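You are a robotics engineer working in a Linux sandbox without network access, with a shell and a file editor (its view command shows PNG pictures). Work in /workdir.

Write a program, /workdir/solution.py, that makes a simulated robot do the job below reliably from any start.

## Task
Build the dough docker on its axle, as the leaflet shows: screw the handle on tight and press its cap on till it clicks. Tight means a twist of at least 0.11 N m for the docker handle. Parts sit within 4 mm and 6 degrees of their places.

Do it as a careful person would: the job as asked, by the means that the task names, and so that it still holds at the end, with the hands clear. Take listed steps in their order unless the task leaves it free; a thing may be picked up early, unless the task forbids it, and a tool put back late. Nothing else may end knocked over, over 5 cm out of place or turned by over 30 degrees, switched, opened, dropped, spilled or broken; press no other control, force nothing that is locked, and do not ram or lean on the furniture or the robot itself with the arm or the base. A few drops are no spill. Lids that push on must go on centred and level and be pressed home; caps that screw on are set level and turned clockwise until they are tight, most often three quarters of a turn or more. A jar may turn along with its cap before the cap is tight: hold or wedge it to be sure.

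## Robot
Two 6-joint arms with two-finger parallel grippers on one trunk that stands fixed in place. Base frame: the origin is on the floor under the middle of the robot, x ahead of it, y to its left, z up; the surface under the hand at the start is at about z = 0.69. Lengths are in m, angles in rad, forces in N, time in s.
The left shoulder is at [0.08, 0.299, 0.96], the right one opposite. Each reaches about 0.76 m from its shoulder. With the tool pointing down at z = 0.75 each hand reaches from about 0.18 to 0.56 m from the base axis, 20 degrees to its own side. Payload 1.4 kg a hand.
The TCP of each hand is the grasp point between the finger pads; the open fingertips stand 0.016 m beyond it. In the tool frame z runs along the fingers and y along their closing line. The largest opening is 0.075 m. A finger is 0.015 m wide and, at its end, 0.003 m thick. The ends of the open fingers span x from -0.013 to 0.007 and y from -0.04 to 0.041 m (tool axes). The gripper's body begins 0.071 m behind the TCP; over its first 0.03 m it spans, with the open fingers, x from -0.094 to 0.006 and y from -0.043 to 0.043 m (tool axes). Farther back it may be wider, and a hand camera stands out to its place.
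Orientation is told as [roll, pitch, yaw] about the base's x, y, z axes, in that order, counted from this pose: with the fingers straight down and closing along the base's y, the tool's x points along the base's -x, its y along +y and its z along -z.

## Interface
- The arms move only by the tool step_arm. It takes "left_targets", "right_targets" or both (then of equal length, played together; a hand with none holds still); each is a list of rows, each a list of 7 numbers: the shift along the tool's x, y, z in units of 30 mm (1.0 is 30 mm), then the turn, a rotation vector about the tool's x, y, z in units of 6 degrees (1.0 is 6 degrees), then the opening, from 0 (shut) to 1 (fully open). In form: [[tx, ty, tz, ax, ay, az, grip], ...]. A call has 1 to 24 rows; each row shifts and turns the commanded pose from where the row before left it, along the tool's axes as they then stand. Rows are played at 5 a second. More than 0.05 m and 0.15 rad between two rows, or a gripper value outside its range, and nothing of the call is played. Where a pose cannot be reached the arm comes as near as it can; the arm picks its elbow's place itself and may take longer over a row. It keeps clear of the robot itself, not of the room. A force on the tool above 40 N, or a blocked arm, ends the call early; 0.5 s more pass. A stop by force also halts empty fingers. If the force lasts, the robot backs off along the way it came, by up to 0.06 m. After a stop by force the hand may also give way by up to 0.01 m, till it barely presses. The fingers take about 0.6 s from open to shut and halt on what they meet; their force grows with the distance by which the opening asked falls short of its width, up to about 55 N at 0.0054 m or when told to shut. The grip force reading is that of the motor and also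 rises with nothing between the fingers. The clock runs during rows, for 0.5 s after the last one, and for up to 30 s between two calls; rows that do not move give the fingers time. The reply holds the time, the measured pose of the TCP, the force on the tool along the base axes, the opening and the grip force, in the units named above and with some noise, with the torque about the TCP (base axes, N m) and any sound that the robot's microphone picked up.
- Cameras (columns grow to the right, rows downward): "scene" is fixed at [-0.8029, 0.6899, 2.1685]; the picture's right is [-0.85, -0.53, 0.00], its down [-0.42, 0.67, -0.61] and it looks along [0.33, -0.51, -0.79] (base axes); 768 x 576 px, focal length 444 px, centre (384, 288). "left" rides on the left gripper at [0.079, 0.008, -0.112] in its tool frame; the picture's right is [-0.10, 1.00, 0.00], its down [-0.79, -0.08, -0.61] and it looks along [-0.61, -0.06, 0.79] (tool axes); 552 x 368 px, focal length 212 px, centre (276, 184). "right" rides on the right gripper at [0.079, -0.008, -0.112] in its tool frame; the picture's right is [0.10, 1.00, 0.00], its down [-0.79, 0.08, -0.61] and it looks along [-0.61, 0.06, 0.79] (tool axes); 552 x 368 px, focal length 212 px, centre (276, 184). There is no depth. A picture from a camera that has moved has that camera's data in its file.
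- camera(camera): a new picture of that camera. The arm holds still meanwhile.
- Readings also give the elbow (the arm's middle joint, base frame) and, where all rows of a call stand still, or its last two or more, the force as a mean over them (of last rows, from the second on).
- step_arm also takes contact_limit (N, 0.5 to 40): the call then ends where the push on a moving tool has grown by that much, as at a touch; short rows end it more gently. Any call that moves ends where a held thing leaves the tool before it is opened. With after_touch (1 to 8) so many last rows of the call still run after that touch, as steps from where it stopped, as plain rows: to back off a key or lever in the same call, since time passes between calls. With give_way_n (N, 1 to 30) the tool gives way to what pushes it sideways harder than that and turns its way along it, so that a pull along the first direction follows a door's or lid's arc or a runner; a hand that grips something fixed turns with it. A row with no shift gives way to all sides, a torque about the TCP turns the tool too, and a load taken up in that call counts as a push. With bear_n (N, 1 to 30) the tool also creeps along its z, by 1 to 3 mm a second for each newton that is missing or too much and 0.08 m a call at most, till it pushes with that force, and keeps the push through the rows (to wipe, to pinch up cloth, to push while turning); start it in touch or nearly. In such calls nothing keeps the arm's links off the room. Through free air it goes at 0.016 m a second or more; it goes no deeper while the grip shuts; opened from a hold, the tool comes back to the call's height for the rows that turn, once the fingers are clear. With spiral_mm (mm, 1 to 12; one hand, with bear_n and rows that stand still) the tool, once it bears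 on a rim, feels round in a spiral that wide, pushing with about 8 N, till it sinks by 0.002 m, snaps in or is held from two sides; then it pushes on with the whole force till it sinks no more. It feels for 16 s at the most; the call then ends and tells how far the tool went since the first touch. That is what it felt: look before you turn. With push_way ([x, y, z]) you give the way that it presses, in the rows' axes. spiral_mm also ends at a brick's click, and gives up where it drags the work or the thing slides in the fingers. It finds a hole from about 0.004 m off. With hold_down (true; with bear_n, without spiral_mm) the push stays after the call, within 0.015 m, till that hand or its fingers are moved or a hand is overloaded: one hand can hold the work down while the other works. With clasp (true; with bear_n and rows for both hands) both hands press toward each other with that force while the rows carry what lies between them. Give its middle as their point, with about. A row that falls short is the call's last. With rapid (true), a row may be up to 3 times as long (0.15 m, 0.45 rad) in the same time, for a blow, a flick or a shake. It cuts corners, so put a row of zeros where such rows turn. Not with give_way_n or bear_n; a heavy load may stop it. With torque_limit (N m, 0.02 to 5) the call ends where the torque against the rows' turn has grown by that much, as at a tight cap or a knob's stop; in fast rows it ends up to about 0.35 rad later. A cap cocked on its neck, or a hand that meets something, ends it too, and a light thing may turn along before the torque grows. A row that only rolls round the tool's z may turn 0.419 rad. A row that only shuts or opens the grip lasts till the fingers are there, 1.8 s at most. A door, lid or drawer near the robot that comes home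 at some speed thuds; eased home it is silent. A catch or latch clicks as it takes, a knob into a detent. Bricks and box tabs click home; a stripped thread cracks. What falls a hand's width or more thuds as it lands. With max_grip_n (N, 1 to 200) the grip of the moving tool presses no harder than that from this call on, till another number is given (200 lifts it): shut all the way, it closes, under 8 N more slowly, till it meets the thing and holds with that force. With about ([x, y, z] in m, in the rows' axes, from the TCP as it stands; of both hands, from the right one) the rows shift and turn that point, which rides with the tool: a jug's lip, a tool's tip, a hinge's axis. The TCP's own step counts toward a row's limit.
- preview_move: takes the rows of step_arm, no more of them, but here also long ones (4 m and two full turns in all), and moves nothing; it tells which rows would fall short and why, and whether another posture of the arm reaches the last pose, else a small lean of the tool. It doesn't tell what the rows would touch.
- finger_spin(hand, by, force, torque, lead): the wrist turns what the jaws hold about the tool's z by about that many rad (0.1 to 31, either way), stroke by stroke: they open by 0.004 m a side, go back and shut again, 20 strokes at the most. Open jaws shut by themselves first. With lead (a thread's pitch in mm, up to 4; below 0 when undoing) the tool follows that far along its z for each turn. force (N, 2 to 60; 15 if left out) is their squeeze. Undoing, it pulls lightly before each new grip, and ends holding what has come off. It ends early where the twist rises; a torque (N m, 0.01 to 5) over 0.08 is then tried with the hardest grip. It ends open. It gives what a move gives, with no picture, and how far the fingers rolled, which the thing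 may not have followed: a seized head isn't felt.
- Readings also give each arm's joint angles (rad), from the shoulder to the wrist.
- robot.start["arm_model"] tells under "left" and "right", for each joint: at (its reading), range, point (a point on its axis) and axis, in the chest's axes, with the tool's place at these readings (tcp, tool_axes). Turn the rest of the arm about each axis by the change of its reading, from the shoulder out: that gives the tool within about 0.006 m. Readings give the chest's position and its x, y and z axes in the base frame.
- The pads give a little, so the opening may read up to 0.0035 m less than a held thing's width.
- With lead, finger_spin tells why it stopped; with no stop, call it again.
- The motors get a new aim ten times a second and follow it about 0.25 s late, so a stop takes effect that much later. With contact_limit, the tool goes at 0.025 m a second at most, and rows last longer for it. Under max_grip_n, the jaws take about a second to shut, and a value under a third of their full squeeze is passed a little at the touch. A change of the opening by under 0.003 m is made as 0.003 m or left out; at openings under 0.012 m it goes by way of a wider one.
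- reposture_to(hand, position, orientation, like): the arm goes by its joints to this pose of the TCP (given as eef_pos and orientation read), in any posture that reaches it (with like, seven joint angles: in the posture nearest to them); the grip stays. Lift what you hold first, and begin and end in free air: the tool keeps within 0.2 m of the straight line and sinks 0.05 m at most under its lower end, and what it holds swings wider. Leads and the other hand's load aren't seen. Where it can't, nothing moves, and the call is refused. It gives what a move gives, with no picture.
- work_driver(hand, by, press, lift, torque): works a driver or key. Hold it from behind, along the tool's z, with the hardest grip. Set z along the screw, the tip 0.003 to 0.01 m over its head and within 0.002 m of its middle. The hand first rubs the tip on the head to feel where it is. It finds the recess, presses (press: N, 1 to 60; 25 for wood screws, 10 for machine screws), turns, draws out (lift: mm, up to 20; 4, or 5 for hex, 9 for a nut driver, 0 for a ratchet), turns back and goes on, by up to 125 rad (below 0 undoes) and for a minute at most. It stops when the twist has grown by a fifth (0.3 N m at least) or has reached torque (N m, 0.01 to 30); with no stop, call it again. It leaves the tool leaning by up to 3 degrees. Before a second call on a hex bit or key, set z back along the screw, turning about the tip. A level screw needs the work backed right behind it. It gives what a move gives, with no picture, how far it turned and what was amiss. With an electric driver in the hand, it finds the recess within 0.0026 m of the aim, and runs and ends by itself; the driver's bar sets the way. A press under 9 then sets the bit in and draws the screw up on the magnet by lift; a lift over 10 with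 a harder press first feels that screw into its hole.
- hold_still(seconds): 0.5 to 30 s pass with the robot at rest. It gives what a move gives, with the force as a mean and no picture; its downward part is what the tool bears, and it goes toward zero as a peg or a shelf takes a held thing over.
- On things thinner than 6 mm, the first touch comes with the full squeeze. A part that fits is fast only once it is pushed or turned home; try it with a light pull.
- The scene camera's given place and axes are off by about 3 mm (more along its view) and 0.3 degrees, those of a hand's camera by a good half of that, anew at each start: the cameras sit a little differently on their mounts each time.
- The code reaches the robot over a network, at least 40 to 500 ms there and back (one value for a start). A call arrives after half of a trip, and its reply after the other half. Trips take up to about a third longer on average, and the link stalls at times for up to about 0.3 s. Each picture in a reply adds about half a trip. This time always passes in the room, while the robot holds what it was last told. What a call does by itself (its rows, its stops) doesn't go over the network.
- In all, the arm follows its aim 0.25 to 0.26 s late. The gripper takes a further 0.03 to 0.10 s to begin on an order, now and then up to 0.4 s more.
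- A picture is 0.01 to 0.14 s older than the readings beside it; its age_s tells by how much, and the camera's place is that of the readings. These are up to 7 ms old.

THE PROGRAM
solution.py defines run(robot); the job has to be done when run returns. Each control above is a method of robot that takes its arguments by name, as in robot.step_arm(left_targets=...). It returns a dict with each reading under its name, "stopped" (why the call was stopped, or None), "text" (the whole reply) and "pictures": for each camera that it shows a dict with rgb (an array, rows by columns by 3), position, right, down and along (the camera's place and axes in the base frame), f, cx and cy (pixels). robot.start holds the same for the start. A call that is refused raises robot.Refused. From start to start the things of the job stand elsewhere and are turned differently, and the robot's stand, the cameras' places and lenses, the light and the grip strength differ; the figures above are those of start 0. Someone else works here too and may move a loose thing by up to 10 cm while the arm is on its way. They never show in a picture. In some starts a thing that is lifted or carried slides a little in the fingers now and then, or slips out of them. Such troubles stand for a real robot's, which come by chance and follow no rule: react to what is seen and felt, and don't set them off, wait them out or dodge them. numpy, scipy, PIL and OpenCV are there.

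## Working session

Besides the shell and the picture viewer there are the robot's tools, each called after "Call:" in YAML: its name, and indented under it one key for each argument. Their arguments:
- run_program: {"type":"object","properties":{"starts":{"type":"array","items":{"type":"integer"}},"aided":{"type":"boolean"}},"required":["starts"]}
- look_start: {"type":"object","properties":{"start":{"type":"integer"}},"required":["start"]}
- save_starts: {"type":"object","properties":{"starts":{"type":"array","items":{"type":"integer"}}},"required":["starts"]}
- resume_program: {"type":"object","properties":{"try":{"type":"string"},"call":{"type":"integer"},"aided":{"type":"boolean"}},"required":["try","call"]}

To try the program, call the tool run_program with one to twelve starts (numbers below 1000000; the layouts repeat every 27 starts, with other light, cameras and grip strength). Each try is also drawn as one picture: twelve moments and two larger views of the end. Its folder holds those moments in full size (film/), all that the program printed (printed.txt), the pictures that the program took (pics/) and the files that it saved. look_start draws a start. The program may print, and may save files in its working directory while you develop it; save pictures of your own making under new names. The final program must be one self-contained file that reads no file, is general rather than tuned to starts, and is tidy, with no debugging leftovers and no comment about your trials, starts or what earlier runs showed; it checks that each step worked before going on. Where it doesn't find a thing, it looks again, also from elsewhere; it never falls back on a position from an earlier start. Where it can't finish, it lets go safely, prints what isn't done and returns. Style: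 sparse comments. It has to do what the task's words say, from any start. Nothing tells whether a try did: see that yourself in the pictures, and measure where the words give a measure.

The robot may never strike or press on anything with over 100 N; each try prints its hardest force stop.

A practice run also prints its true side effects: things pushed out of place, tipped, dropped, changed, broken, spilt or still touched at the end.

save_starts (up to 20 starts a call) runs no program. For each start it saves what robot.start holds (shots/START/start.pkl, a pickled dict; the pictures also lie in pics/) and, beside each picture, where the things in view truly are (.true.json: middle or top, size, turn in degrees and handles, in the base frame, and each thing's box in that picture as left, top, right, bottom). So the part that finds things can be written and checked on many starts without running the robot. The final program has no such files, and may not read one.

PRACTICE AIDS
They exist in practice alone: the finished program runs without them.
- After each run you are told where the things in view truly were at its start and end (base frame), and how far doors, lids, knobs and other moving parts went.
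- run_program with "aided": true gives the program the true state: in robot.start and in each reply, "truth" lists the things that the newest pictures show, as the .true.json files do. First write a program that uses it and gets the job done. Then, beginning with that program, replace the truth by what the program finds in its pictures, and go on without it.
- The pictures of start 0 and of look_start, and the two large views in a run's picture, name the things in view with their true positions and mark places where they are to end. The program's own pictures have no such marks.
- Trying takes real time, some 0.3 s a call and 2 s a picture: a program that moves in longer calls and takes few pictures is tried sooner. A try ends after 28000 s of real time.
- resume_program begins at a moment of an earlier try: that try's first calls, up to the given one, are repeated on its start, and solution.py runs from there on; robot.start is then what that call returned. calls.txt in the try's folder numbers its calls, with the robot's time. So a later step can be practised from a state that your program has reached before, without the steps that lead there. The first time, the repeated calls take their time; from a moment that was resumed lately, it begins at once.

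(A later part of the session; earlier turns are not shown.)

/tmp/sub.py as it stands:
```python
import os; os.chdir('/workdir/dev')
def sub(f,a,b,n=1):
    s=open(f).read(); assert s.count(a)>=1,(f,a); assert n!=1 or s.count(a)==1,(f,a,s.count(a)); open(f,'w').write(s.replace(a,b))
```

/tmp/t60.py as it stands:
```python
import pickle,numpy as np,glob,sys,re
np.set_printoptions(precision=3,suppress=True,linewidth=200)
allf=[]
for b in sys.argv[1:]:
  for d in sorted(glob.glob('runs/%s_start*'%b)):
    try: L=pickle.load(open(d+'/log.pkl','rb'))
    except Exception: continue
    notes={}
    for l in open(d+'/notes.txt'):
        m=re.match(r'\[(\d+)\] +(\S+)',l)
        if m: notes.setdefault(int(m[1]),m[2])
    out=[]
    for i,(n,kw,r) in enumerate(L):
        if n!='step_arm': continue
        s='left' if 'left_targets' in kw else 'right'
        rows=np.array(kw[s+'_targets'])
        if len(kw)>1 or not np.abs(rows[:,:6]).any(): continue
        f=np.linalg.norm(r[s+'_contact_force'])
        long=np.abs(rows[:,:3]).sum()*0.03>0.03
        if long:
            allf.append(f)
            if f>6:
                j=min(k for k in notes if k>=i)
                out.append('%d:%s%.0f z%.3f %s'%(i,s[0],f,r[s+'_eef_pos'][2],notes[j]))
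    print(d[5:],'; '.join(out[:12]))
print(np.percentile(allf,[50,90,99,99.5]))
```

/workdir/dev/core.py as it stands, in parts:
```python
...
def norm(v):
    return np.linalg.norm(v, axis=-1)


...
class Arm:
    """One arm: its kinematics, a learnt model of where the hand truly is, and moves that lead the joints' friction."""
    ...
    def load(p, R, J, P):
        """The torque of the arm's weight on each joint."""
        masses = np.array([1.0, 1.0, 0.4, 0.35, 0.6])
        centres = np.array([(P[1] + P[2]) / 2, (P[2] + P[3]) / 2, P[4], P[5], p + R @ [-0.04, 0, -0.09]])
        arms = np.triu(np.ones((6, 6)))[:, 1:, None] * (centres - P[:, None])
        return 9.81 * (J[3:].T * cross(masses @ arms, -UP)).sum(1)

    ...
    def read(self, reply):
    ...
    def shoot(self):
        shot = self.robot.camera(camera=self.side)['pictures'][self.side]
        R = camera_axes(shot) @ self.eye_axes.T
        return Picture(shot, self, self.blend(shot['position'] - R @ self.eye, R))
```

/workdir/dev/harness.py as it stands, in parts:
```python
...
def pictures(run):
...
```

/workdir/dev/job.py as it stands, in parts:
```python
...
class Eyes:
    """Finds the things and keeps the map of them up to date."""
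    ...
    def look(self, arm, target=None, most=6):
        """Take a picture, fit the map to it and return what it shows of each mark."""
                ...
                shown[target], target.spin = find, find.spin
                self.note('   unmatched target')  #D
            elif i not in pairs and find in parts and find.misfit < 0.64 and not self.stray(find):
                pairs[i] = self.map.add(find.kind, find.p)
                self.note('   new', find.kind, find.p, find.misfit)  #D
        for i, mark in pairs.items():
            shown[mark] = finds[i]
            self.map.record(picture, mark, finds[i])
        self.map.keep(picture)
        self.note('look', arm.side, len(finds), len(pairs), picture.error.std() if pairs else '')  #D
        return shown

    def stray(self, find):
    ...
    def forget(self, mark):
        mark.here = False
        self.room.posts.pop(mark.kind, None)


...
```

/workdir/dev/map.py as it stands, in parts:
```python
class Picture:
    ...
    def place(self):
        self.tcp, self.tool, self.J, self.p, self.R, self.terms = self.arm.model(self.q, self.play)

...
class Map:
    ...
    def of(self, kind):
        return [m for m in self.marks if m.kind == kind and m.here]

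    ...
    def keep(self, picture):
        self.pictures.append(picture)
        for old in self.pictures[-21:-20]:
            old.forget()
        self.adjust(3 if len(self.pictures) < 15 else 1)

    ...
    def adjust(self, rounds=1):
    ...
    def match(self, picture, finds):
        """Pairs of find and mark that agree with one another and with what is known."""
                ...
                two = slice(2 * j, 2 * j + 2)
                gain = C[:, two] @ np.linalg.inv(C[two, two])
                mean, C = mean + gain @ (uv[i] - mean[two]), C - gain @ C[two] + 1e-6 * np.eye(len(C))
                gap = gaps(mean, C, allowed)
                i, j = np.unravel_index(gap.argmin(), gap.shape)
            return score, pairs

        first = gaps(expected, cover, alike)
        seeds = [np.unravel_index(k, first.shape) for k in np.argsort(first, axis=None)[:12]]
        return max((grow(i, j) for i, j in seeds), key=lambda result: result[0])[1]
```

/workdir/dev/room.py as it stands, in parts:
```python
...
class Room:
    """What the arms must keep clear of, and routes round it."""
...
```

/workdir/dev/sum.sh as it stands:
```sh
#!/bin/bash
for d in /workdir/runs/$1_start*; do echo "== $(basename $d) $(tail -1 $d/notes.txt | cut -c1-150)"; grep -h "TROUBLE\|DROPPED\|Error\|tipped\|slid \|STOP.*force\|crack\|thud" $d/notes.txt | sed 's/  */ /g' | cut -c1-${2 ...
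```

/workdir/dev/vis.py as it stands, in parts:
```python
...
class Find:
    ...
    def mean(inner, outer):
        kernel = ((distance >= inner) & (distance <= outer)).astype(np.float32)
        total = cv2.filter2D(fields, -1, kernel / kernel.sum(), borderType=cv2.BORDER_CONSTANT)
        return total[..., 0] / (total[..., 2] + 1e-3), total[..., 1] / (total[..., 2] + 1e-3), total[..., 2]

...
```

```bash
cd /workdir; ls -la runs/037_start64 runs/037_start71 runs/037_start73 runs/037_start78 2>&1 | head -30; dev/sum.sh 037 150 14; python3 /tmp/t60.py 037 | head -40; python3 - <<'E'
import glob,re,pickle
for d in sorted(glob.glob('/workdir/runs/037*_start*')):
    try: L=open(d+'/notes.txt').read().splitlines()
    except: continue
    S=[re.match(r'\[(\d+)\] stroke (\S+) (\S+) (\d) \[.*?\] (\S+)',l) for l in L]; S=[m for m in S if m]
    if not S: continue
    G=pickle.load(open(d+'/log.pkl','rb'))
    def y(i):
        T={t['name']:t['yaw'] for t in G[i][2].get('truth') or []}; return '%s/%s'%(T.get('docker handle'),T.get('docker axle'))
    print(d[14:],''.join(m[4] for m in S), ' | '.join('%.2f w%s %s %s'%(float(m[2])-float(m[3]),m[5],'stop' if G[int(m[1])][2]['stopped'] else '',y(int(m[1])+1)) for m in S[-3:]))
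E
```

```text
runs/037_start64:
total 220
drwxr-xr-x   4 agent agent   4096 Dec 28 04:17 .
drwxr-xr-x 146 agent agent   4096 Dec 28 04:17 ..
drwxr-xr-x   2 agent agent  36864 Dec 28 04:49 .link
-rw-r--r--   1 agent agent  45389 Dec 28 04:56 notes.txt
drwxr-xr-x   2 agent agent  12288 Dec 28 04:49 pics
-rw-r--r--   1 agent agent      0 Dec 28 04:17 printed.txt
-rw-r--r--   1 agent agent 107389 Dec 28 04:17 solution.py

runs/037_start71:
total 240
drwxr-xr-x   4 agent agent   4096 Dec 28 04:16 .
drwxr-xr-x 146 agent agent   4096 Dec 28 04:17 ..
drwxr-xr-x   2 agent agent  49152 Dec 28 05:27 .link
-rw-r--r--   1 agent agent  48428 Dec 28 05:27 notes.txt
drwxr-xr-x   2 agent agent  20480 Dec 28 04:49 pics
-rw-r--r--   1 agent agent      0 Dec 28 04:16 printed.txt
-rw-r--r--   1 agent agent 107389 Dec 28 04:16 solution.py

runs/037_start73:
total 212
drwxr-xr-x   4 agent agent   4096 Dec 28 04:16 .
drwxr-xr-x 146 agent agent   4096 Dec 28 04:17 ..
drwxr-xr-x   2 agent agent  36864 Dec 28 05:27 .link
-rw-r--r--   1 agent agent  40766 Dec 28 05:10 notes.txt
drwxr-xr-x   2 agent agent  12288 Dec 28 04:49 pics
-rw-r--r--   1 agent agent      0 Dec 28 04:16 printed.txt
-rw-r--r--   1 agent agent 107389 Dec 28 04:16 solution.py

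== 037_start56 [972] END []
[552] TROUBLE the spacer slipped out of the fingers
[935] TROUBLE the cap is not where it was
== 037_start59 [958] END []
[45] TROUBLE the flange is not where it was
[52] TROUBLE the flange is not where it was
[62] TROUBLE the flange is not where it was
[144] TROUBLE the spacer is not where it was
[410] TROUBLE the spacer is not where it was
[415] TROUBLE the spacer is not where it was
[468] TEXT step_arm heard: thud | stopped in row 15 (left hand): the held thing left the tool; the commanded pose is now the measured one
[468] TROUBLE the wheel slipped out of the fingers
[470] TROUBLE the wheel is not where it was
[472] TROUBLE the wheel is not where it was
[508] TROUBLE the spacer is not where it was
[543] TROUBLE the spacer is not where it was
[575] TROUBLE the wheel is not where it was
[737] TROUBLE the handle is not where it was
== 037_start62 [791] END []
[60] tipped 0.5029 [0.5653 0.4158 0.7022] TRUE wheel d=[ 2.3 -3.2 1.2] yaw -125.0 tilt 22
[319] TEXT step_arm heard: thud | stopped in row 18 (left hand): the held thing left the tool; the commanded pose is now the measured one
[319] TROUBLE the wheel slipped out of the fingers
[460] slid TRUE wheel d=[45.7 21.4 0.5] yaw -56.0 tilt 0
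[552] slid TRUE wheel d=[-18.7 3. 0.5] yaw -127.0 tilt 0
== 037_start64 [803]    middle left 0.4763
[236] TROUBLE the spacer is not where it was
[271] TROUBLE the spacer slipped out of the fingers
[316] TEXT step_arm heard: thud | stopped in row 10 (left hand): the held thing left the tool; the commanded pose is now the measured one
[316] TROUBLE the spacer slipped out of the fingers
[723] TROUBLE the wheel is not where it was
[756] tipped 0.5901 [0.6577 0.3099 0.6997] TRUE wheel d=[-8.3 8.9 -1.3] yaw 109.0 tilt 21
[773] slid TRUE wheel d=[-35.1 8.7 0.8] yaw 115.0 tilt 0
== 037_start71 [887] look left 1 1 0.5358
[66] slid TRUE ring d=[14.5 37.8 -8. ] yaw -55.0 tilt 90
[443] TEXT step_arm heard: thud | stopped in row 12 (left hand): the held thing left the tool; the commanded pose is now the measured one
[443] TROUBLE the wheel slipped out of the fingers
[695] TROUBLE the spacer is not where it was
[702] TROUBLE the spacer is not where it was
[791] slid TRUE ring d=[-20.4 -11.6 8.4] yaw -19.0 tilt 0
[811] slid TRUE ring d=[ -9.7 -12.8 0. ] yaw -28.0 tilt 0
== 037_start73 [773] plan cap [0.2971 0.0285 0.708 ] 0.0213 ('left', -0.8531, 0.38)
[81] TROUBLE the wheel is not where it was
[517] slid TRUE wheel d=[58.7 24.4 0.5] yaw -158.0 tilt 0
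[533] slid TRUE wheel d=[ 64.7 -38.5 0.5] yaw -158.0 tilt 0
[601] TROUBLE no clear way
== 037_start74 [987] END []
[241] TROUBLE the spacer is not where it was
[432] slid TRUE wheel d=[ 5.9 -8.4 0.5] yaw -92.0 tilt 0
[462] TROUBLE the wheel is not where it was
[484] slid TRUE wheel d=[ 68.7 -38.7 0.5] yaw -43.0 tilt 0
[502] slid TRUE wheel d=[ -3.6 -14.2 0.5] yaw -88.0 tilt 0
[645] slid TRUE wheel d=[ 4. -4. 0.5] yaw -19.0 tilt 0
[667] TEXT step_arm heard: thud | stopped in row 13 (left hand): the held thing left the tool; the commanded pose is now the measured one
[667] TROUBLE the wheel slipped out of the fingers
== 037_start75 [1001] END []
[59] tipped 0.5783 [0.6585 0.317 0.7018] TRUE wheel d=[ 5.5 5. -3.2] yaw -59.0 tilt 30
[655] slid TRUE wheel d=[-19.2 4. 0.9] yaw -54.0 tilt 0
[889] TROUBLE the cap is not where it was
[897] TROUBLE the cap is not where it was
== 037_start77 [922] END []
[49] TROUBLE the flange slipped out of the fingers
[163] TROUBLE the wheel is not where it was
== 037_start78 [691] plan cap [0.4915 0.1437 0.7078] 0.0177 ('left', 1.0926, -0.45)
== 037_start80 [862] END []
[73] slid TRUE ring d=[ 6.5 12.1 -0. ] yaw -84.0 tilt 0
[92] TEXT step_arm heard: thud | stopped in row 20 (left hand): the held thing left the tool; the commanded pose is now the measured one
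[92] TROUBLE the flange slipped out of the fingers
[102] TROUBLE the flange is not where it was
[825] TROUBLE the cap is not where it was
== 037_start93 [862] END []
[574] slid TRUE wheel d=[32.5 31.1 0.5] yaw -8.0 tilt 0
037_start56 
037_start59 554:l6 z0.727 land
037_start62 
037_start74 
037_start75 
037_start77 
037_start80 
037_start93 448:l6 z0.718 land; 634:r6 z0.725 land
[1.78  3.446 4.706 5.3  ]
037_start56 00000000000000012 1.56 w0.0253  15.0/None | 0.10 w0.0257 stop 12.0/None | 0.31 w0.0286  11.0/None
037_start59 00000000000000012 1.55 w0.0253  112.0/None | 0.10 w0.0256 stop 108.0/None | 0.04 w0.0259 stop 108.0/None
037_start62 00000000000000012 1.55 w0.0252  19.0/-93.0 | 0.10 w0.0255 stop 15.0/-93.0 | 0.02 w0.0255 stop 15.0/-93.0Traceback (most recent call last):
  File "<stdin>", line 7, in <module>
FileNotFoundError: [Errno 2] No such file or directory: '/workdir/runs/037_start73/log.pkl'
```

```bash
cd /workdir; free -m; nproc; ps aux --sort=-rss | head -8 | cut -c1-200; ls -lat runs/037_start64/.link | head -5; ls -lat runs/037_start71/.link | head -5;  ls -lat runs/037_start73/.link | head -5; ls runs/037_start78; df -h /workdir | tail -1; for s in 56 59 62 74 75 77 80 93; do stat -c '%n %y' runs/037_start$s/notes.txt; done; dmesg 2>/dev/null | tail -3
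```

```text
               total        used        free      shared  buff/cache   available
Mem:            3984         395        3093          13         752        3589
Swap:              0           0           0
2
USER       PID %CPU %MEM    VSZ   RSS TTY      STAT START   TIME COMMAND
root         1  0.5  0.3  68220 15012 ?        S<Ll Dec27   4:44 /process_api --firecracker-init --addr 0.0.0.0:2024 --max-ws-buffer-size 32768 --block-local-connections --log-vsock-port 5002 --contro
agent    14941  0.0  0.1   7112  4232 ?        R    05:37   0:00 ps aux --sort=-rss
agent      444  0.0  0.0   6080  3568 ?        Ss   Dec27   0:01 bash /dev/fd/3
agent    14943  0.0  0.0   7696  3356 ?        S    05:37   0:00 cut -c1-200
agent    14936  0.0  0.0   6080  3308 ?        S    05:37   0:00 bash /dev/fd/3
agent    14942  0.0  0.0   7696  3236 ?        S    05:37   0:00 head -8
total 7576
drwxr-xr-x 2 agent agent 36864 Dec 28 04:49 .
-rw-r--r-- 1 agent agent    61 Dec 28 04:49 call803
-rw-r--r-- 1 agent agent  1428 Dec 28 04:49 call802
-rw-r--r-- 1 agent agent   155 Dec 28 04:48 call801
total 8428
drwxr-xr-x 2 agent agent 49152 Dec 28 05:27 .
-rw-r--r-- 1 agent agent  3189 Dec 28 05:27 call888
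-rw-r--r-- 1 agent agent    61 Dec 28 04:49 call887
-rw-r--r-- 1 agent agent  1435 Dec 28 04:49 call886
total 7388
drwxr-xr-x 2 agent agent 36864 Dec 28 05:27 .
-rw-r--r-- 1 agent agent  3577 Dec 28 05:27 call774
-rw-r--r-- 1 agent agent    61 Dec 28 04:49 call773
-rw-r--r-- 1 agent agent  1613 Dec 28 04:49 call772
notes.txt
pics
printed.txt
solution.py
/dev/vda        252G   14G   69G  17% /
runs/037_start56/notes.txt 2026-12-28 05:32:55.246113817 +0000
runs/037_start59/notes.txt 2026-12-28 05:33:18.006114905 +0000
runs/037_start62/notes.txt 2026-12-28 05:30:29.482106848 +0000
runs/037_start74/notes.txt 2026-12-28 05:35:01.194119838 +0000
runs/037_start75/notes.txt 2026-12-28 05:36:43.934124750 +0000
runs/037_start77/notes.txt 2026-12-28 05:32:30.160134168 +0000
runs/037_start80/notes.txt 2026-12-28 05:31:40.626110250 +0000
runs/037_start93/notes.txt 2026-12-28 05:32:10.354111671 +0000
```

```bash
cd /workdir; sed -n 1,110p runs/037_start59/notes.txt | cut -c1-170 | sed 's/  */ /g'
```

```text
[7] new wheel [0.342 0.2678 0.7065] 0.3869
[7] new wheel [0.382 0.3834 0.7065] 0.3836
[7] new flange [0.3306 0.1912 0.7065] 0.5247
[7] new wheel [0.4347 0.4841 0.7065] 0.4974
[7] new wheel [0.4553 0.2505 0.7065] 0.5052
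[7] new flange [0.3321 0.1132 0.7065] 0.5523
[7] new spacer [0.4035 0.0456 0.706 ] 0.5652
[7] new wheel [0.5991 0.4243 0.7065] 0.597
[7] look left 8 8 0.0
[9] new wheel [0.61 0.2882 0.7065] 0.6308
[9] new wheel [0.4908 0.5659 0.7065] 0.5783
[9] look left 4 4 0.1049
[11] look left 9 9 0.1442
[13] new cap [0.4732 0.17 0.708 ] 0.6058
[13] new spacer [ 0.4283 -0.0494 0.706 ] 0.5164
[13] new spacer [0.5194 0.033 0.706 ] 0.5524
[13] new spacer [ 0.51 -0.0388 0.706 ] 0.5144
[13] new spacer [ 0.4444 -0.1209 0.706 ] 0.5157
[13] new spacer [ 0.5263 -0.1102 0.706 ] 0.489
[13] look left 9 9 0.1046
[15] look left 6 6 0.0953
[17] look left 6 6 0.0719
[20] look left 5 5 0.0835
[23] new flange [ 0.5662 -0.4338 0.7065] 0.6073
[23] look right 3 3 0.0192
[25] new spacer [ 0.6028 -0.0819 0.706 ] 0.5559
[25] new spacer [ 0.5878 -0.0077 0.706 ] 0.5241
[25] new flange [ 0.527 -0.6257 0.7065] 0.6262
[25] look right 4 4 0.1347
[27] look right 3 3 0.4507
[29] new spacer [0.4282 0.0352 0.706 ] 0.3494
[29] new flange [0.3602 0.1148 0.7065] 0.5499
[29] new spacer [0.585 0.0277 0.706 ] 0.3187
[29] new flange [0.3665 0.2068 0.7065] 0.5742
[29] look right 8 8 0.2522
[31] look right 8 8 0.3228
[33] new wheel [0.3744 0.2592 0.7065] 0.4508
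[33] new wheel [0.4845 0.2354 0.7065] 0.4228
[33] look right 10 10 0.1609
[36] look right 7 7 0.1063
[37] locate block [0.378 0.123 0.747] 0.092 [(0.28, 0.001, 0.006), (0.29, -0.002, 0.006), (0.4, 0.002, 0.005), (0.36, 0.001, 0.004), (0.47, 0.002, 0.005), (0.37, 0.001, 0
[37] locate tip [0.3793 0.128 0.919 ] 1.0 [(0.34, -0.0, -0.0), (0.37, -0.0, -0.0), (0.34, -0.001, -0.0), (0.37, 0.0, -0.001), (0.34, 0.002, 0.001), (0.25, 0.001, -0.002)
[37] locate handle [ 0.519 -0.198 0.737] 0.0782 [(0.69, -0.017, 0.005), (0.79, -0.0, 0.008), (0.5, 0.001, 0.001), (0.5, 0.004, 0.003), (0.58, 0.002, -0.001), (0.45, 0.00
[37] mark wheel 2 [0.2924 0.2462 0.7065] 0.2393 TRUE wheel d=[-23.6 -6.8 0.5] yaw 74.0 tilt 0
[37] mark wheel 2 [0.3395 0.3593 0.7065] 0.4498 TRUE wheel d=[-16.5 -7.7 0.5] yaw -155.0 tilt 0
[37] mark flange 2 [0.2758 0.1681 0.7065] 0.0 TRUE flange d=[-28.2 -6.9 0.5] yaw -90.0 tilt 0
[37] mark wheel 3 [0.3958 0.4529 0.7065] 0.1448 TRUE wheel d=[-10.2 -9.1 0.5] yaw -53.0 tilt 0
[37] mark wheel 3 [0.4005 0.2227 0.7065] 0.1088 TRUE wheel d=[-23.5 -13.3 0.5] yaw 5.0 tilt 0
[37] mark flange 4 [0.271 0.0883 0.7065] 0.0 TRUE flange d=[-33. -6.7 0.5] yaw 148.0 tilt 0
[37] mark spacer 3 [0.3367 0.0168 0.706 ] 0.0 TRUE ring d=[-36.3 -11.2 0. ] yaw 30.0 tilt 0
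[37] mark wheel 4 [0.5413 0.3815 0.7065] -0.0098 TRUE wheel d=[-11.7 -18.5 0.5] yaw -122.0 tilt 0
[37] mark wheel 4 [0.5451 0.2631 0.7065] 0.3319 TRUE wheel d=[-18.9 -20.9 0.5] yaw 18.0 tilt 0
[37] mark wheel 2 [0.459 0.5414 0.7065] 0.2443 TRUE wheel d=[ -4. -10.6 0.5] yaw -168.0 tilt 0
[37] mark cap 1 [0.4479 0.1481 0.708 ] 0.0 TRUE wheel d=[ 23.9 -87.9 2. ] yaw 5.0 tilt 0
[37] mark spacer 4 [ 0.388 -0.0649 0.706 ] 0.0 TRUE ring d=[-41. -14.9 0. ] yaw 80.0 tilt 0
[37] mark spacer 4 [0.4836 0.01 0.706 ] 0.0 TRUE ring d=[-35.4 -20. -0. ] yaw -56.0 tilt 0
[37] mark spacer 9 [ 0.4692 -0.0599 0.706 ] 0.0 TRUE ring d=[40.2 -9.9 -0. ] yaw 80.0 tilt 0
[37] mark spacer 4 [ 0.3989 -0.136 0.706 ] 0.0 TRUE ring d=[-45.1 -16. 0. ] yaw 114.0 tilt 0
[37] mark spacer 8 [ 0.4801 -0.131 0.706 ] 0.0 TRUE ring d=[ 36.1 -11. 0. ] yaw 114.0 tilt 0
[37] mark flange 2 [ 0.5851 -0.4506 0.7065] 0.0 TRUE handle d=[ 101.1 -265.6 -30.5] yaw -90.0 tilt 0
[37] mark spacer 6 [ 0.5612 -0.1257 0.706 ] 0.0 TRUE ring d=[ 37.2 -15.7 0. ] yaw 12.0 tilt 0
[37] mark spacer 5 [ 0.551 -0.0546 0.706 ] 0.0 TRUE ring d=[ 42. -14.6 -0. ] yaw -22.0 tilt 0
[37] mark flange 1 [ 0.5131 -0.6414 0.7065] 0.0 TRUE handle d=[ 29.1 -456.4 -30.5] yaw -90.0 tilt 0
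[37] mark spacer 4 [0.4175 0.0222 0.706 ] 0.0 TRUE ring d=[44.5 -5.8 0. ] yaw 30.0 tilt 0
[37] mark flange 4 [0.352 0.0932 0.7065] 0.0 TRUE flange d=[48. -1.8 0.5] yaw 148.0 tilt 0
[37] mark spacer 4 [0.565 0.0154 0.706 ] 0.0 TRUE ring d=[ 46. -14.6 0. ] yaw -56.0 tilt 0
[37] mark flange 3 [0.3563 0.1733 0.7065] 0.0 TRUE flange d=[52.3 -1.7 0.5] yaw -90.0 tilt 0
[37] mark wheel 1 [0.3737 0.2525 0.7065] 0.1692 TRUE wheel d=[-50.3 16.5 0.5] yaw 5.0 tilt 0
[37] mark wheel 1 [0.4815 0.2295 0.7065] 0.042 TRUE wheel d=[57.5 -6.5 0.5] yaw 5.0 tilt 0
[37] mark block 5 [0.3795 0.1273 0.747 ] -0.0547 TRUE flange d=[75.5 32.3 41. ] yaw 148.0 tilt 0
[37] mark tip 6 [0.379 0.1264 0.919 ] 0.0 TRUE flange d=[ 75. 31.4 213. ] yaw 148.0 tilt 0
[37] mark handle 5 [ 0.519 -0.1987 0.737 ] -0.0625 TRUE handle d=[ 35. -13.7 0. ] yaw -90.0 tilt 0
[37] plan cap [0.4479 0.1481 0.708 ] 0.0116 ('left', 0.9065, -0.6)
[37] plan flange [0.352 0.0932 0.7065] -0.0039 ('right', 0.9318, 0.7)
[37] plan wheel [0.4005 0.2227 0.7065] 0.0175 ('left', -0.6766, 0.6)
[37] plan flange [0.352 0.0932 0.7065] 0.0121 ('right', 0.9318, 0.7)
[40] solid block 0.7186 [1.6 7.2]
[40] target 0.3757 (np.True_, array([-3.133 , 2.1679]))
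[40] look right 3 3 2.4473
[44] land slant 0.49 drift 0.02 (1.9 -11.0 21.4) (0.6 0.1 13.1) 10.6/1,0/1.0/[-5.3] 7.9/16,0/5.6/[-1.6]
[44] landed [ 0.269 -0.6257 1.6808] tip 1.0 [ 0.2 -1.6 5.6] TRUE flange d=[47.6 -1.8 0.5] yaw 148.0 tilt 0
[45] solid block 0.6283 [11.4 0.5]
[45] target 0.671 (False, array([ 1.1616, 11.2593]))
[45] look right 1 1 0.3734
[45] TROUBLE the flange is not where it was
[47] plan cap [0.4474 0.1475 0.708 ] 0.0117 ('left', 0.9048, -0.6)
[47] plan flange [0.3557 0.1735 0.7065] 0.0053 ('left', -1.2043, 0.7)
[47] plan wheel [0.4002 0.2223 0.7065] 0.0175 ('left', -0.6766, 0.6)
[47] plan flange [0.3557 0.1735 0.7065] 0.0149 ('left', -1.3643, 0.7)
[52] solid block 0.5641 [1.9 5.8]
[52] target 0.8296 (False, array([-28.2144, -19.7863]))
[52] look left 4 3 2.6185
[52] TROUBLE the flange is not where it was
[52] plan cap [0.4476 0.1472 0.708 ] 0.0116 ('left', 0.9042, -0.6)
[52] plan wheel [0.4005 0.222 0.7065] 0.0184 ('left', -0.7566, 0.6)
[52] CLEARED
[52] plan flange [0.2752 0.1681 0.7065] 0.0205 ('left', -0.8703, 0.38)
[54] target 0.6396 (np.True_, array([0.5997, 0.5409]))
[54] look left 6 5 0.8347
[61] land slant 0.85 drift 0.26 (0.5 -23.7 21.1) (0.6 0.5 12.8) 15.9/4,0/0.9/[-3.8] 12.3/5,0/1.5/[-3.3] 8.4/5,0/1.9/[-4.6] 6.1/10,0/4.2/[-2.2] 6.0/19,0/5.5/[-0.0]
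[61] landed [-0.8938 0.7931 -0.5532] tip -1.4 [-1.4 -0.3 5.5] TRUE flange d=[-28.7 72.8 0.4] yaw 148.0 tilt 0
[62] target 0.8472 (False, array([-34.3494, -8.1935]))
[62] look left 2 2 0.9575
[62] TROUBLE the flange is not where it was
[64] search flange [0.2754 0.1678 0.702 ]
[67] solid block 0.4395 [-0.9 0.2]
[67] new flange [0.3307 0.1888 0.7065] 0.5069
[67] look left 10 10 0.4457
[67] plan flange [0.2703 0.0876 0.7065] 0.022 ('left', -0.9504, 0.38)
[70] solid block 0.3731 [ 3.2 -1.4]
```

```bash
cd /workdir; cat > /tmp/t66.py <<'E'
"""Survey association offline, in a given order of the views."""
import sys,pickle,glob,os,time,numpy as np,cv2
os.environ['OMP_NUM_THREADS']='1'; cv2.setNumThreads(1)
src=''.join(open('/workdir/dev/%s.py'%n).read() for n in('core','map','vis','solid','room','job'))
src='\n'.join(l for l in src.split('\n') if not l.endswith('#D'))
exec(src)
NM={'pin wheel':'wheel','spacer ring':'spacer','end flange':'flange','handle cap':'cap'}
def load(d):
    f='/tmp/surv_%s.pkl'%os.path.basename(d)
    if os.path.exists(f): return pickle.load(open(f,'rb'))
    L=pickle.load(open(d+'/log.pkl','rb'))
    n=[i for i,l in enumerate(L) if l[0]=='camera'][13]
    L=L[:n+1]; pickle.dump(L,open(f,'wb')); return L
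class Rb: pass
order=[int(c) for c in sys.argv[1]]
for d in sys.argv[2:]:
    try: L=load(d)
    except Exception as e: continue
    rb=Rb(); rb.start=L[0][2]; arms=[Arm(rb,'left'),Arm(rb,'right')]; P={'left':[],'right':[]}; T={}
    for n,kw,r in L[1:]:
        if n=='camera':
            a=arms[kw['camera']=='right']; c=r['pictures'][a.side]
            rb.camera=lambda camera:{'pictures':{camera:dict(c,rgb=cv2.imdecode(c['rgb'],1))}}
            P[a.side].append(a.shoot())
            for t in r.get('truth') or []:
                if t['name'] in NM: T[tuple(np.round(t['centre'][:2],3))]=NM[t['name']]
        else:
            for a in arms:
                if a.side+'_targets' in kw: a.read(r)
    if len(P['left'])!=7: print(d,'odd',len(P['left'])); continue
    eyes=Eyes(arms,Room(arms)); log=[]
    for a in arms:
        for k in order:
            p=P[a.side][k]; p.place(); a.shoot=lambda:p; n0=len(eyes.map.marks)
            s=eyes.look(a,most=40); log.append('%d+%d'%(len(s)-len(eyes.map.marks)+n0,len(eyes.map.marks)-n0))
        log.append('|')
    eyes.map.adjust(2)
    M=eyes.map.marks; X=np.array(list(T)); K=np.array(list(T.values()))
    best=None
    for m in M:
        for x in X[K==m.kind]:
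            off=x-m.p[:2]
            if norm(off)<0.07:
                e=np.array([norm(X[K==n.kind]-n.p[:2]-off).min() if (K==n.kind).any() else 1 for n in M])
                if best is None or np.minimum(e,0.03).sum()<np.minimum(best,0.03).sum(): best=e
    print(os.path.basename(d),' '.join(log),{k[0]:len(eyes.map.of(k)) for k in ('wheel','spacer','flange','cap')},'false',[(m.kind,m.hits,*m.p[:2].round(2).tolist()) for m,e in zip(M,best) if e>0.025 and m.kind!='cap' and m.p[1]>-0.4],'rms %.2f'%np.sqrt(np.mean(np.concatenate([p.error for p in eyes.map.pictures if p.seen])**2)),flush=True)
E
time python3 /tmp/t66.py 0123456 runs/037_start59; python3 /tmp/t66.py 5463210 runs/037_start59 runs/037_start56
```

```text
037_start59 0+8 2+2 9+0 3+6 6+0 6+0 5+0 | 2+1 1+3 3+0 4+4 8+0 8+2 7+0 | {'w': 9, 's': 10, 'f': 6, 'c': 1} false [('spacer', 6, 0.56, -0.13), ('spacer', 5, 0.55, -0.05), ('spacer', 4, 0.42, 0.02), ('flange', 4, 0.35, 0.09), ('spacer', 4, 0.57, 0.02), ('flange', 3, 0.35, 0.18), ('wheel', 1, 0.37, 0.26), ('wheel', 1, 0.48, 0.23)] rms 0.46
037_start59 0+5 2+3 3+0 5+3 4+5 4+0 9+0 | 10+0 8+0 7+0 9+0 5+0 1+0 3+0 | {'w': 7, 's': 6, 'f': 2, 'c': 1} false [] rms 0.19
037_start56 0+9 4+2 3+0 6+2 6+3 4+0 6+0 | 10+0 10+0 9+0 9+0 8+0 4+0 4+0 | {'w': 7, 's': 6, 'f': 2, 'c': 1} false [] rms 0.15
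real	0m8.159s
user	0m9.517s
sys	0m0.174s
```

```bash
cd /workdir; ls -d runs/0{21,25,27,28,31,34,35,36,37}_start* | awk -F_start '!s[$2]++' > /tmp/runlist; wc -l /tmp/runlist; (python3 /tmp/t66.py 5463210 $(awk 'NR%2' /tmp/runlist) > /tmp/o1.txt &  python3 /tmp/t66.py 5463210 $(awk 'NR%2==0' /tmp/runlist) > /tmp/o2.txt; wait); cat /tmp/o1.txt /tmp/o2.txt | sed "s/[{}':,]//g" | cut -c5-170
```

```text
55 /tmp/runlist
start29 0+9 4+2 5+0 7+2 6+3 4+0 6+0 | 10+0 10+0 9+0 9+0 7+0 4+0 4+0 | w 7 s 6 f 2 c 1 false [] rms 0.30
start32 0+5 2+1 3+1 4+3 3+5 4+0 7+0 | 9+0 8+0 7+0 6+0 5+0 1+0 2+0 | w 7 s 6 f 2 c 0 false [] rms 0.18
start34 0+9 3+2 5+0 7+1 5+3 4+0 7+0 | 11+1 10+0 9+0 10+0 4+0 4+0 3+0 | w 7 s 6 f 2 c 1 false [] rms 0.12
start38 0+7 6+2 7+1 9+1 5+4 4+1 6+0 | 10+0 9+0 8+0 7+0 6+0 1+0 2+0 | w 7 s 6 f 2 c 1 false [] rms 0.33
start41 0+7 4+3 8+0 7+2 5+1 4+0 7+0 | 7+3 10+0 9+0 8+0 8+0 4+0 5+0 | w 7 s 6 f 2 c 1 false [] rms 0.23
start43 0+7 4+3 5+1 7+2 7+2 3+1 7+0 | 11+0 9+0 9+0 9+0 6+0 2+0 3+0 | w 7 s 6 f 2 c 1 false [] rms 0.12
start35 0+5 5+4 8+0 6+0 4+3 1+1 4+1 | 4+0 9+0 8+0 4+0 8+0 0+0 3+0 | w 5 s 6 f 2 c 1 false [] rms 0.15
start39 0+6 5+1 6+0 4+1 5+4 3+0 4+2 | 7+0 8+0 8+0 6+0 4+0 0+1 1+0 | w 5 s 6 f 2 c 2 false [] rms 0.18
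start46 0+6 6+3 7+0 7+1 5+3 3+0 4+2 | 4+0 9+0 8+0 4+0 7+0 0+0 3+0 | w 6 s 6 f 2 c 1 false [] rms 0.16
start48 0+8 4+2 5+0 4+1 6+2 1+0 4+0 | 9+1 9+1 10+1 8+0 8+0 4+0 5+0 | w 6 s 6 f 2 c 2 false [] rms 0.11
start50 0+8 7+1 6+0 7+2 4+2 4+3 8+0 | 7+0 8+0 8+0 8+0 5+0 2+0 1+0 | w 7 s 6 f 2 c 1 false [] rms 0.18
start52 0+8 3+1 5+0 7+1 4+6 4+0 8+0 | 9+0 9+0 8+0 6+0 6+0 1+0 2+0 | w 7 s 6 f 2 c 1 false [] rms 0.37
start12 0+6 6+1 7+0 6+2 7+3 3+0 5+2 | 7+0 8+0 8+0 6+0 4+0 0+0 1+0 | w 5 s 6 f 2 c 1 false [] rms 0.24
start20 0+6 5+1 6+1 6+0 4+5 1+2 6+1 | 9+0 9+0 8+0 7+0 5+0 0+0 3+0 | w 7 s 6 f 2 c 1 false [] rms 0.13
start3 0+8 4+2 7+0 9+2 6+4 5+0 7+0 | 11+0 7+0 8+0 8+0 4+0 2+0 1+0 | w 7 s 6 f 2 c 1 false [] rms 0.13
start7 0+9 4+2 6+0 8+1 5+3 4+0 7+0 | 11+1 11+0 9+0 10+0 6+0 4+0 3+0 | w 7 s 6 f 2 c 1 false [] rms 0.13
start13 0+9 4+1 5+0 8+2 6+2 4+1 8+0 | 11+1 7+0 9+0 10+0 4+0 4+0 1+0 | w 7 s 6 f 2 c 1 false [] rms 0.13
start9 0+7 5+2 8+1 8+2 7+3 4+0 7+1 | 8+0 8+0 8+0 6+0 6+0 0+0 3+0 | w 7 s 6 f 2 c 1 false [] rms 0.16
start15 0+8 4+2 5+0 7+3 5+2 4+1 6+0 | 11+0 9+0 9+0 8+0 6+0 2+0 3+0 | w 7 s 6 f 2 c 1 false [] rms 0.15
start18 0+5 4+2 5+1 6+3 5+3 2+1 7+1 | 8+0 8+0 7+0 7+0 5+0 0+0 2+0 | w 7 s 6 f 2 c 1 false [] rms 0.14
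start24 0+7 5+1 7+0 6+3 6+3 3+1 7+1 | 10+0 8+0 7+0 7+0 5+0 1+0 2+1 | w 7 s 6 f 3 c 1 false [] rms 0.16
start66 0+6 6+1 7+0 6+2 6+3 3+0 4+2 | 6+0 8+0 8+0 6+0 4+0 0+0 1+0 | w 5 s 6 f 2 c 1 false [] rms 0.12
start59 0+5 2+3 3+0 5+3 4+5 4+0 9+0 | 10+0 8+0 7+0 9+0 5+0 1+0 3+0 | w 7 s 6 f 2 c 1 false [] rms 0.19
start75 0+8 4+2 6+0 4+1 6+2 1+0 4+0 | 10+1 9+1 9+0 7+0 8+0 5+0 5+0 | w 6 s 6 f 2 c 1 false [] rms 0.14
start93 0+6 5+1 7+0 6+2 7+3 3+0 4+2 | 6+0 7+0 7+0 6+0 4+0 0+0 1+0 | w 5 s 6 f 2 c 1 false [] rms 0.15
start31 0+9 5+2 5+0 4+1 5+3 2+0 3+0 | 9+1 10+0 11+0 7+0 9+0 4+0 7+0 | w 7 s 6 f 2 c 1 false [] rms 0.22
start33 0+4 2+2 4+1 5+4 6+1 4+2 8+0 | 9+2 6+0 7+0 9+0 4+0 3+0 0+0 | w 7 s 6 f 2 c 1 false [] rms 0.17
start36 0+7 5+3 8+0 8+2 6+3 4+0 7+1 | 7+0 8+0 8+0 6+0 6+0 0+0 3+0 | w 7 s 6 f 2 c 1 false [] rms 0.35
start40 0+9 4+1 5+0 6+2 6+2 4+1 8+0 | 11+1 8+0 9+0 10+0 4+0 4+0 1+0 | w 7 s 6 f 2 c 1 false [] rms 0.18
start42 0+8 4+2 5+0 7+3 5+2 4+1 6+0 | 11+0 9+0 9+0 8+0 6+0 2+0 3+0 | w 7 s 6 f 2 c 1 false [] rms 0.14
start45 0+8 5+1 7+0 7+1 6+5 4+0 8+1 | 9+0 8+0 7+0 7+0 5+0 1+0 2+0 | w 7 s 6 f 2 c 1 false [] rms 0.20
start37 0+5 1+3 3+0 3+2 4+1 3+0 5+0 | 5+4 10+0 10+0 9+0 8+0 4+0 7+0 | w 6 s 6 f 2 c 1 false [] rms 0.12
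start44 0+8 5+2 6+1 7+3 7+2 5+0 6+0 | 10+0 8+0 9+0 9+0 6+0 4+0 3+0 | w 7 s 6 f 2 c 1 false [] rms 0.14
start47 0+7 5+1 7+0 6+0 4+5 1+2 6+1 | 9+0 9+0 8+0 7+0 5+0 0+0 3+0 | w 7 s 6 f 2 c 1 false [] rms 0.13
start49 0+7 1+2 2+2 7+2 5+2 5+0 6+0 | 9+1 9+0 9+0 7+0 7+0 4+0 4+0 | w 7 s 6 f 2 c 1 false [] rms 0.22
start51 0+7 5+1 4+0 6+3 5+4 4+0 7+1 | 10+0 8+0 7+0 7+0 5+0 0+0 3+0 | w 7 s 6 f 2 c 1 false [] rms 0.12
start53 0+7 5+1 6+0 7+2 3+4 4+1 8+0 | 10+0 7+0 7+0 7+0 5+0 1+0 1+0 | w 7 s 5 f 2 c 1 false [] rms 0.18
start19 0+6 6+3 7+0 7+1 5+3 3+0 4+2 | 4+1 9+0 8+0 4+0 7+0 0+0 3+0 | w 6 s 6 f 3 c 1 false [(flange 1 0.39 0.18)] rms 0.19
start8 0+5 3+2 7+2 5+0 4+3 1+1 4+1 | 4+0 9+0 8+0 3+0 8+0 0+0 3+0 | w 5 s 6 f 2 c 1 false [] rms 0.10
start5 0+7 4+1 4+1 8+2 6+6 5+0 9+0 | 9+0 8+0 7+0 6+0 5+0 1+0 2+0 | w 8 s 6 f 2 c 1 false [(wheel 1 0.37 0.03)] rms 0.21
start11 0+7 6+2 7+1 9+1 6+4 4+1 7+0 | 8+0 9+0 8+0 7+0 6+0 1+0 2+0 | w 7 s 6 f 2 c 1 false [] rms 0.21
start6 0+9 5+1 8+0 8+3 7+1 5+2 8+0 | 10+0 6+0 7+0 8+0 4+0 3+0 0+0 | w 7 s 6 f 2 c 1 false [] rms 0.17
start14 0+7 4+3 8+0 7+2 5+1 4+0 7+0 | 7+3 10+0 10+0 8+0 5+0 4+0 5+0 | w 7 s 6 f 2 c 1 false [] rms 0.19
start16 0+7 4+3 7+1 8+2 7+2 3+1 6+0 | 11+0 9+0 9+0 8+0 6+0 2+0 3+0 | w 7 s 6 f 2 c 1 false [] rms 0.14
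start22 0+6 1+2 3+2 6+3 5+2 5+0 5+0 | 9+1 10+0 9+0 7+0 8+0 4+0 4+0 | w 7 s 6 f 2 c 1 false [] rms 0.13
start25 0+6 3+1 3+1 6+3 5+5 4+0 7+0 | 10+0 9+0 8+0 6+0 6+0 1+0 3+0 | w 7 s 6 f 2 c 1 false [] rms 0.27
start56 0+9 4+2 3+0 6+2 6+3 4+0 6+0 | 10+0 10+0 9+0 9+0 8+0 4+0 4+0 | w 7 s 6 f 2 c 1 false [] rms 0.15
start62 0+5 5+4 9+0 6+0 5+3 1+1 4+1 | 4+0 9+0 8+0 3+0 8+0 0+0 3+0 | w 5 s 6 f 2 c 1 false [] rms 0.11
start74 0+6 5+1 5+1 6+1 4+4 1+2 5+1 | 9+0 9+0 8+0 7+0 5+0 0+0 3+0 | w 7 s 6 f 2 c 1 false [] rms 0.11
start77 0+8 5+1 5+0 8+2 6+1 3+3 7+1 | 7+0 8+0 8+0 7+0 5+0 1+0 1+0 | w 7 s 6 f 2 c 1 false [] rms 0.11
start80 0+7 5+1 7+0 7+2 5+4 4+1 8+0 | 10+0 8+0 7+0 7+0 3+0 2+0 1+0 | w 7 s 5 f 2 c 1 false [] rms 0.31
```

```bash
cd /workdir/dev; PYTHONPATH=/tmp python3 - <<'E'
from sub import *
sub('map.py','np.argsort(first, axis=None)[:12]]','np.argsort(first, axis=None)[:40]]')
sub('map.py','''        for old in self.pictures[-21:-20]:
            old.forget()
''','')
sub('job.py','''        self.map.keep(picture)
''','''        self.map.keep(picture)
        for old in self.map.pictures[:-3] if self.tip else ():
            old.forget()
''')
E
cd /workdir; (python3 /tmp/t66.py 4563210 $(awk 'NR%2' /tmp/runlist) > /tmp/o1.txt &  python3 /tmp/t66.py 4563210 $(awk 'NR%2==0' /tmp/runlist) > /tmp/o2.txt; wait); cat /tmp/o1.txt /tmp/o2.txt | sed "s/[{}':,]//g" | cut -c5-170 | awk '{print $1,$2,$3,$9,$10,$11,$17,$18,$19,$20,$21,$22,$23,$24,$26,$27,$28,$29,$30,$31,$32}' | column -c 200; grep -n "pictures" dev/job.py
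```

```text
140:        for old in self.map.pictures[:-3] if self.tip else ():
201:        first = len(self.map.pictures)
214:        pictures = self.map.pictures[first:]
215:        block = self.locate(pictures, 'block', *scan(pictures, 'rod', BLOCK, circle(0.03, [0], 6)))
216:        self.tip = block and self.locate(pictures, 'tip', np.r_[block.p[:2], TIP], 1.0)
223:        self.find_handle(pictures)
225:    def locate(self, pictures, kind, p, score, up=np.eye(3), spin=0.0):
226:        """A new mark for a solid, if the pictures agree on it."""
228:                 for picture in pictures if score > 0.05 and picture.shows(p) and norm(p - picture.p) < 0.55]
243:    def find_handle(self, pictures):
244:        mark = self.locate(pictures, 'handle', *scan(pictures, 'handle', BOARD + 0.035, np.outer([-0.025, 0, 0.02], UP), self.taken()))
248:    def find_on_side(self, pictures, kind):
253:            p, score = scan(pictures, kind, BOARD + high, circle(0.05, [-high], 12), self.taken(), rot([0, 0, spin]) @ ON_SIDE, plain)
255:        mark = self.locate(pictures, kind, *max(tries, key=lambda t: t[1]))
262:        picture = self.map.pictures[-1]
300:        block, first = self.room.block, len(self.map.pictures)
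309:            pictures = self.map.pictures[first:][-3:]
311:                self.find_handle(pictures)
313:                self.find_tipped(pictures[-1])
315:                self.find_on_side(pictures, kind)
437:        return self.map.pictures[-1].hit(find.uv, mark.p[2] + excess)
582:            at, picture = arm.place_of(FINGERTIPS) - tips, self.map.pictures[-1]bash: column: command not found
```

```bash
cd /workdir; f=runs/037_start71/notes.txt; grep -n "^\[\(3[7-9]\|[4-6][0-9]\|7[0-9]\)\]" $f | grep -v " mark " | cut -d: -f2- | cut -c1-220 | sed 's/  */ /g'; echo ...;  grep "^\[\(69[0-9]\|70[0-9]\|7[6-9][0-9]\|80[0-9]\|81[0-5]\)\]" $f | grep -v "solid\|search\|look" | cut -c1-200 | sed 's/  */ /g'; ls runs/037_start71/pics | head -30 | tr '\n' ' '
```

```text
[37] look right 9 9 0.0948
[38] locate block [0.456 0.09 0.747] 0.1841 [(0.32, 0.0, 0.001), (0.3, -0.001, 0.0), (0.33, -0.001, -0.001), (0.34, -0.001, -0.001), (0.3, -0.001, -0.001), (0.28, -0.001, 0.001), (0.27, -0.001, -0.001), (0.37, -0.002, -
[38] locate tip [0.4583 0.0901 0.919 ] 1.0 [(0.41, 0.004, -0.001), (0.41, 0.004, -0.002), (0.43, 0.003, 0.0), (0.35, -0.011, 0.014), (0.42, 0.002, 0.003), (0.35, 0.002, 0.001), (0.38, 0.001, 0.004)]
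[38] locate handle [ 0.531 -0.237 0.737] 0.1202 [(0.52, -0.004, 0.001), (0.41, -0.004, 0.002), (0.39, -0.002, 0.001), (0.42, -0.0, 0.001), (0.42, -0.001, 0.0), (0.39, -0.001, 0.0), (0.36, -0.001, 0.001)]
[38] plan spacer [0.5274 0.0892 0.706 ] -0.0063 ('left', -1.8639, 0.7)
[38] plan spacer [0.5274 0.0892 0.706 ] 0.0047 ('left', 0.6961, 0.15)
[38] slide plan [0.5274 0.0892 0.706 ] 0.0135 ('left', array([ 0.1033, -0.1697, -0.9801]), array([0.03 , 0.052, 0. ]))
[41] solid block 0.5021 [4.1 1.6]
[41] target 0.5496 (np.True_, array([ 0.4937, -0.2298]))
[41] look left 5 5 0.6677
[43] solid block 0.6522 [7.8 2.5]
[43] target 0.5607 (np.True_, array([ 0.9185, -0.1056]))
[43] new flange [0.4319 0.0021 0.7065] 0.6037
[43] look left 5 4 0.6442
[50] hook slant 0.43 drift 0.23 (0.8 -9.8 20.2) (0.8 -1.8 9.3) (0.8 2.4 15.6) (0.8 -4.9 5.2) (0.8 0.0 12.0) 9.8/12,0/0.9/[-6.6] 5.8/13,0/4.3/[-1.8] 5.7/19,0/4.8/[-0.1]
[50] hooked [-2.1315 1.8752 -1.3463] [0.6 0.6 4.8] TRUE ring d=[-1.5 0.9 -0. ] yaw -18.0 tilt 0
[51] solid block 0.663 [ 0.7 -1.1]
[51] target 0.7624 (np.True_, array([0.2762, 0.234 ]))
[51] look left 3 3 0.3208
[51] hooked seen [-2.6549 3.2052 0. ]
[60] hook slant 0.47 drift 0.25 (1.8 -3.8 0.0) (1.6 -1.2 9.3) (-1.2 -1.1 8.5) (-1.3 -1.2 8.7) (-1.3 -1.3 8.8) (-0.8 -1.3 8.8) 8.0/10,0/1.2/[-4.9] 5.5/11,0/4.9/[-1.2] 5.3/16,0/5.1/[-0.0] 5.3/21,0/6.0/[-0.1]
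[60] hooked [-3.142 0.5899 -1.71 ] [0.4 0.2 6. ] TRUE ring d=[ 0. -1.5 -1.3] yaw -18.0 tilt 0
[61] solid block 0.6636 [4.9 0.4]
[61] target 0.717 (np.True_, array([-1.1992, -1.1397]))
[61] look left 4 3 0.4711
[61] hooked seen [-2.3107 1.1298 0. ]
[62] drawn [ -5.1284 -12.3301 -9.0294] [-3.2 0.5 1.5]
[66] solid block 0.483 [1.5 2. ]
[66] look left 4 3 1.427
[66] slid TRUE ring d=[14.5 37.8 -8. ] yaw -55.0 tilt 90
[66] search spacer [0.5585 0.1408 0.702 ]
[69] solid block 0.3561 [2.1 1.8]
[69] look left 10 10 0.7977
[69] search spacer [0.5585 0.1408 0.702 ]
[71] solid block 0.3137 [ 1.2 -0.2]
[71] new flange [0.5457 0.116 0.7065] 0.6304
[71] look left 9 9 0.6089
[71] search spacer [0.588 0.2298 0.702 ]
[73] look left 6 5 1.2333
[73] search spacer [0.588 0.2298 0.702 ]
[75] solid block 0.4854 [ 0.2 -0. ]
[75] look left 8 8 0.2249
[75] search spacer [ 0.5855 -0.0502 0.702 ]
...
[692] stacked wheel 0.0 TRUE wheel d=[-1. 3.8 0. ] yaw 1.0 tilt 0
[692] plan spacer [0.5518 0.1028 0.706 ] 0.0093 ('left', -1.5015, 0.6)
[692] slide plan [0.5518 0.1028 0.706 ] 0.0072 ('right', array([ 0.3554, 0.5829, -0.7307]), array([-0.075 , -0.1299, -0. ]))
[695] target 0.7392 (np.True_, array([-10.5989, 12.0004]))
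[695] TROUBLE the spacer is not where it was
[699] new spacer [0.5475 0.1086 0.706 ] 0.462
[699] plan spacer [0.5473 0.1077 0.706 ] 0.0089 ('left', 1.3841, 0.0)
[699] slide plan [0.5473 0.1077 0.706 ] 0.0084 ('left', array([ 0.2437, -0.3603, -0.9004]), array([-0.09 , 0.1559, 0. ]))
[702] target 0.702 (np.False_, array([ 4.8543, -9.0575]))
[702] TROUBLE the spacer is not where it was
[762] locate spacer [0.363 0.069 0.7144] 0.0573 [(0.51, 0.001, -0.001)]
[764] locate spacer [0.366 0.066 0.7144] 0.0699 [(0.51, -0.002, 0.002), (0.46, -0.003, -0.01)]
[766] locate spacer [0.366 0.066 0.7144] 0.0721 [(0.51, -0.002, 0.002), (0.46, -0.004, -0.009), (0.59, 0.001, 0.003)]
[768] locate spacer [0.378 0.384 0.7144] 0.069 [(0.48, -0.002, 0.002), (0.62, -0.002, 0.002)]
[772] locate spacer [0.378 0.381 0.7144] 0.0693 [(0.48, -0.002, 0.005), (0.64, -0.003, 0.002)]
[774] locate spacer [0.555 0.096 0.7144] 0.0641 [(0.14, -0.01, 0.01)]
[779] locate spacer [0.363 0.384 0.7144] 0.0634 [(0.39, 0.0, -0.001)]
[781] locate spacer [0.54 0.096 0.7144] 0.0878 [(0.11, 0.004, 0.009), (0.11, 0.003, 0.009)]
[781] on side spacer [0.5433 0.1047 0.7144] 34.2199 TRUE ring d=[-0.7 1.7 0.4] yaw -55.0 tilt 90
[781] plan spacer [0.5433 0.1047 0.7144] -1.0 ()
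[781] slide plan [0.5433 0.1047 0.7144] 0.0162 ('left', array([ 0.2126, -0.6344, -0.7432]), array([-0.0331, -0.0225, -0. ]))
[786] hooked [2.1045 3.2549 0.0061] [-0.5 1.1 0. ] TRUE ring d=[-0.4 1.9 0.4] yaw -55.0 tilt 90
[788] drawn [-4.9317 -1.8484 -0.7676] [ 2.9 0.6 -0.3]
[791] new spacer [0.5295 0.0952 0.706 ] 0.4677
[791] slid TRUE ring d=[-20.4 -11.6 8.4] yaw -19.0 tilt 0
[791] plan spacer [0.5295 0.0952 0.706 ] 0.0002 ('left', 1.0286, 0.0)
[791] slide plan [0.5295 0.0952 0.706 ] 0.01 ('right', array([ 0.1583, 0.6641, -0.7307]), array([ 0. , -0.09, -0. ]))
[796] target 0.6615 (np.True_, array([0.3209, 1.8676]))
[799] target 0.6727 (np.True_, array([-0.1324, 0.803 ]))
[804] hook slant 0.34 drift -0.15 (0.5 -7.5 25.2) (0.5 0.5 14.6) (0.5 0.6 8.3) 5.2/8,0/2.9/[-4.3] 4.9/11,0/3.1/[0.1] 4.3/11,0/3.2/[0.9]
[804] hooked [ 0.2812 0.7006 -2.7268] [-2.8 -2.1 3.2] TRUE ring d=[-1.7 2.2 0. ] yaw -19.0 tilt 0
[806] drawn [14.8608 22.1088 -3.328 ] [1.9 2.2 2.8]
[811] slid TRUE ring d=[ -9.7 -12.8 0. ] yaw -28.0 tilt 0
000_left.json 000_left.png 000_right.json 000_right.png 000_scene.json 000_scene.png 010_left.json 010_left.png 013_left.json 013_left.png 016_left.json 016_left.png 019_left.json 019_left.png 022_left.json 022_left.png 025_left.json 025_left.png 029_left.json 029_left.png 033_right.json 033_right.png 036_right.json 036_right.png 039_right.json 039_right.png 041_right.json 041_right.png 044_right.json 044_right.png 
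```

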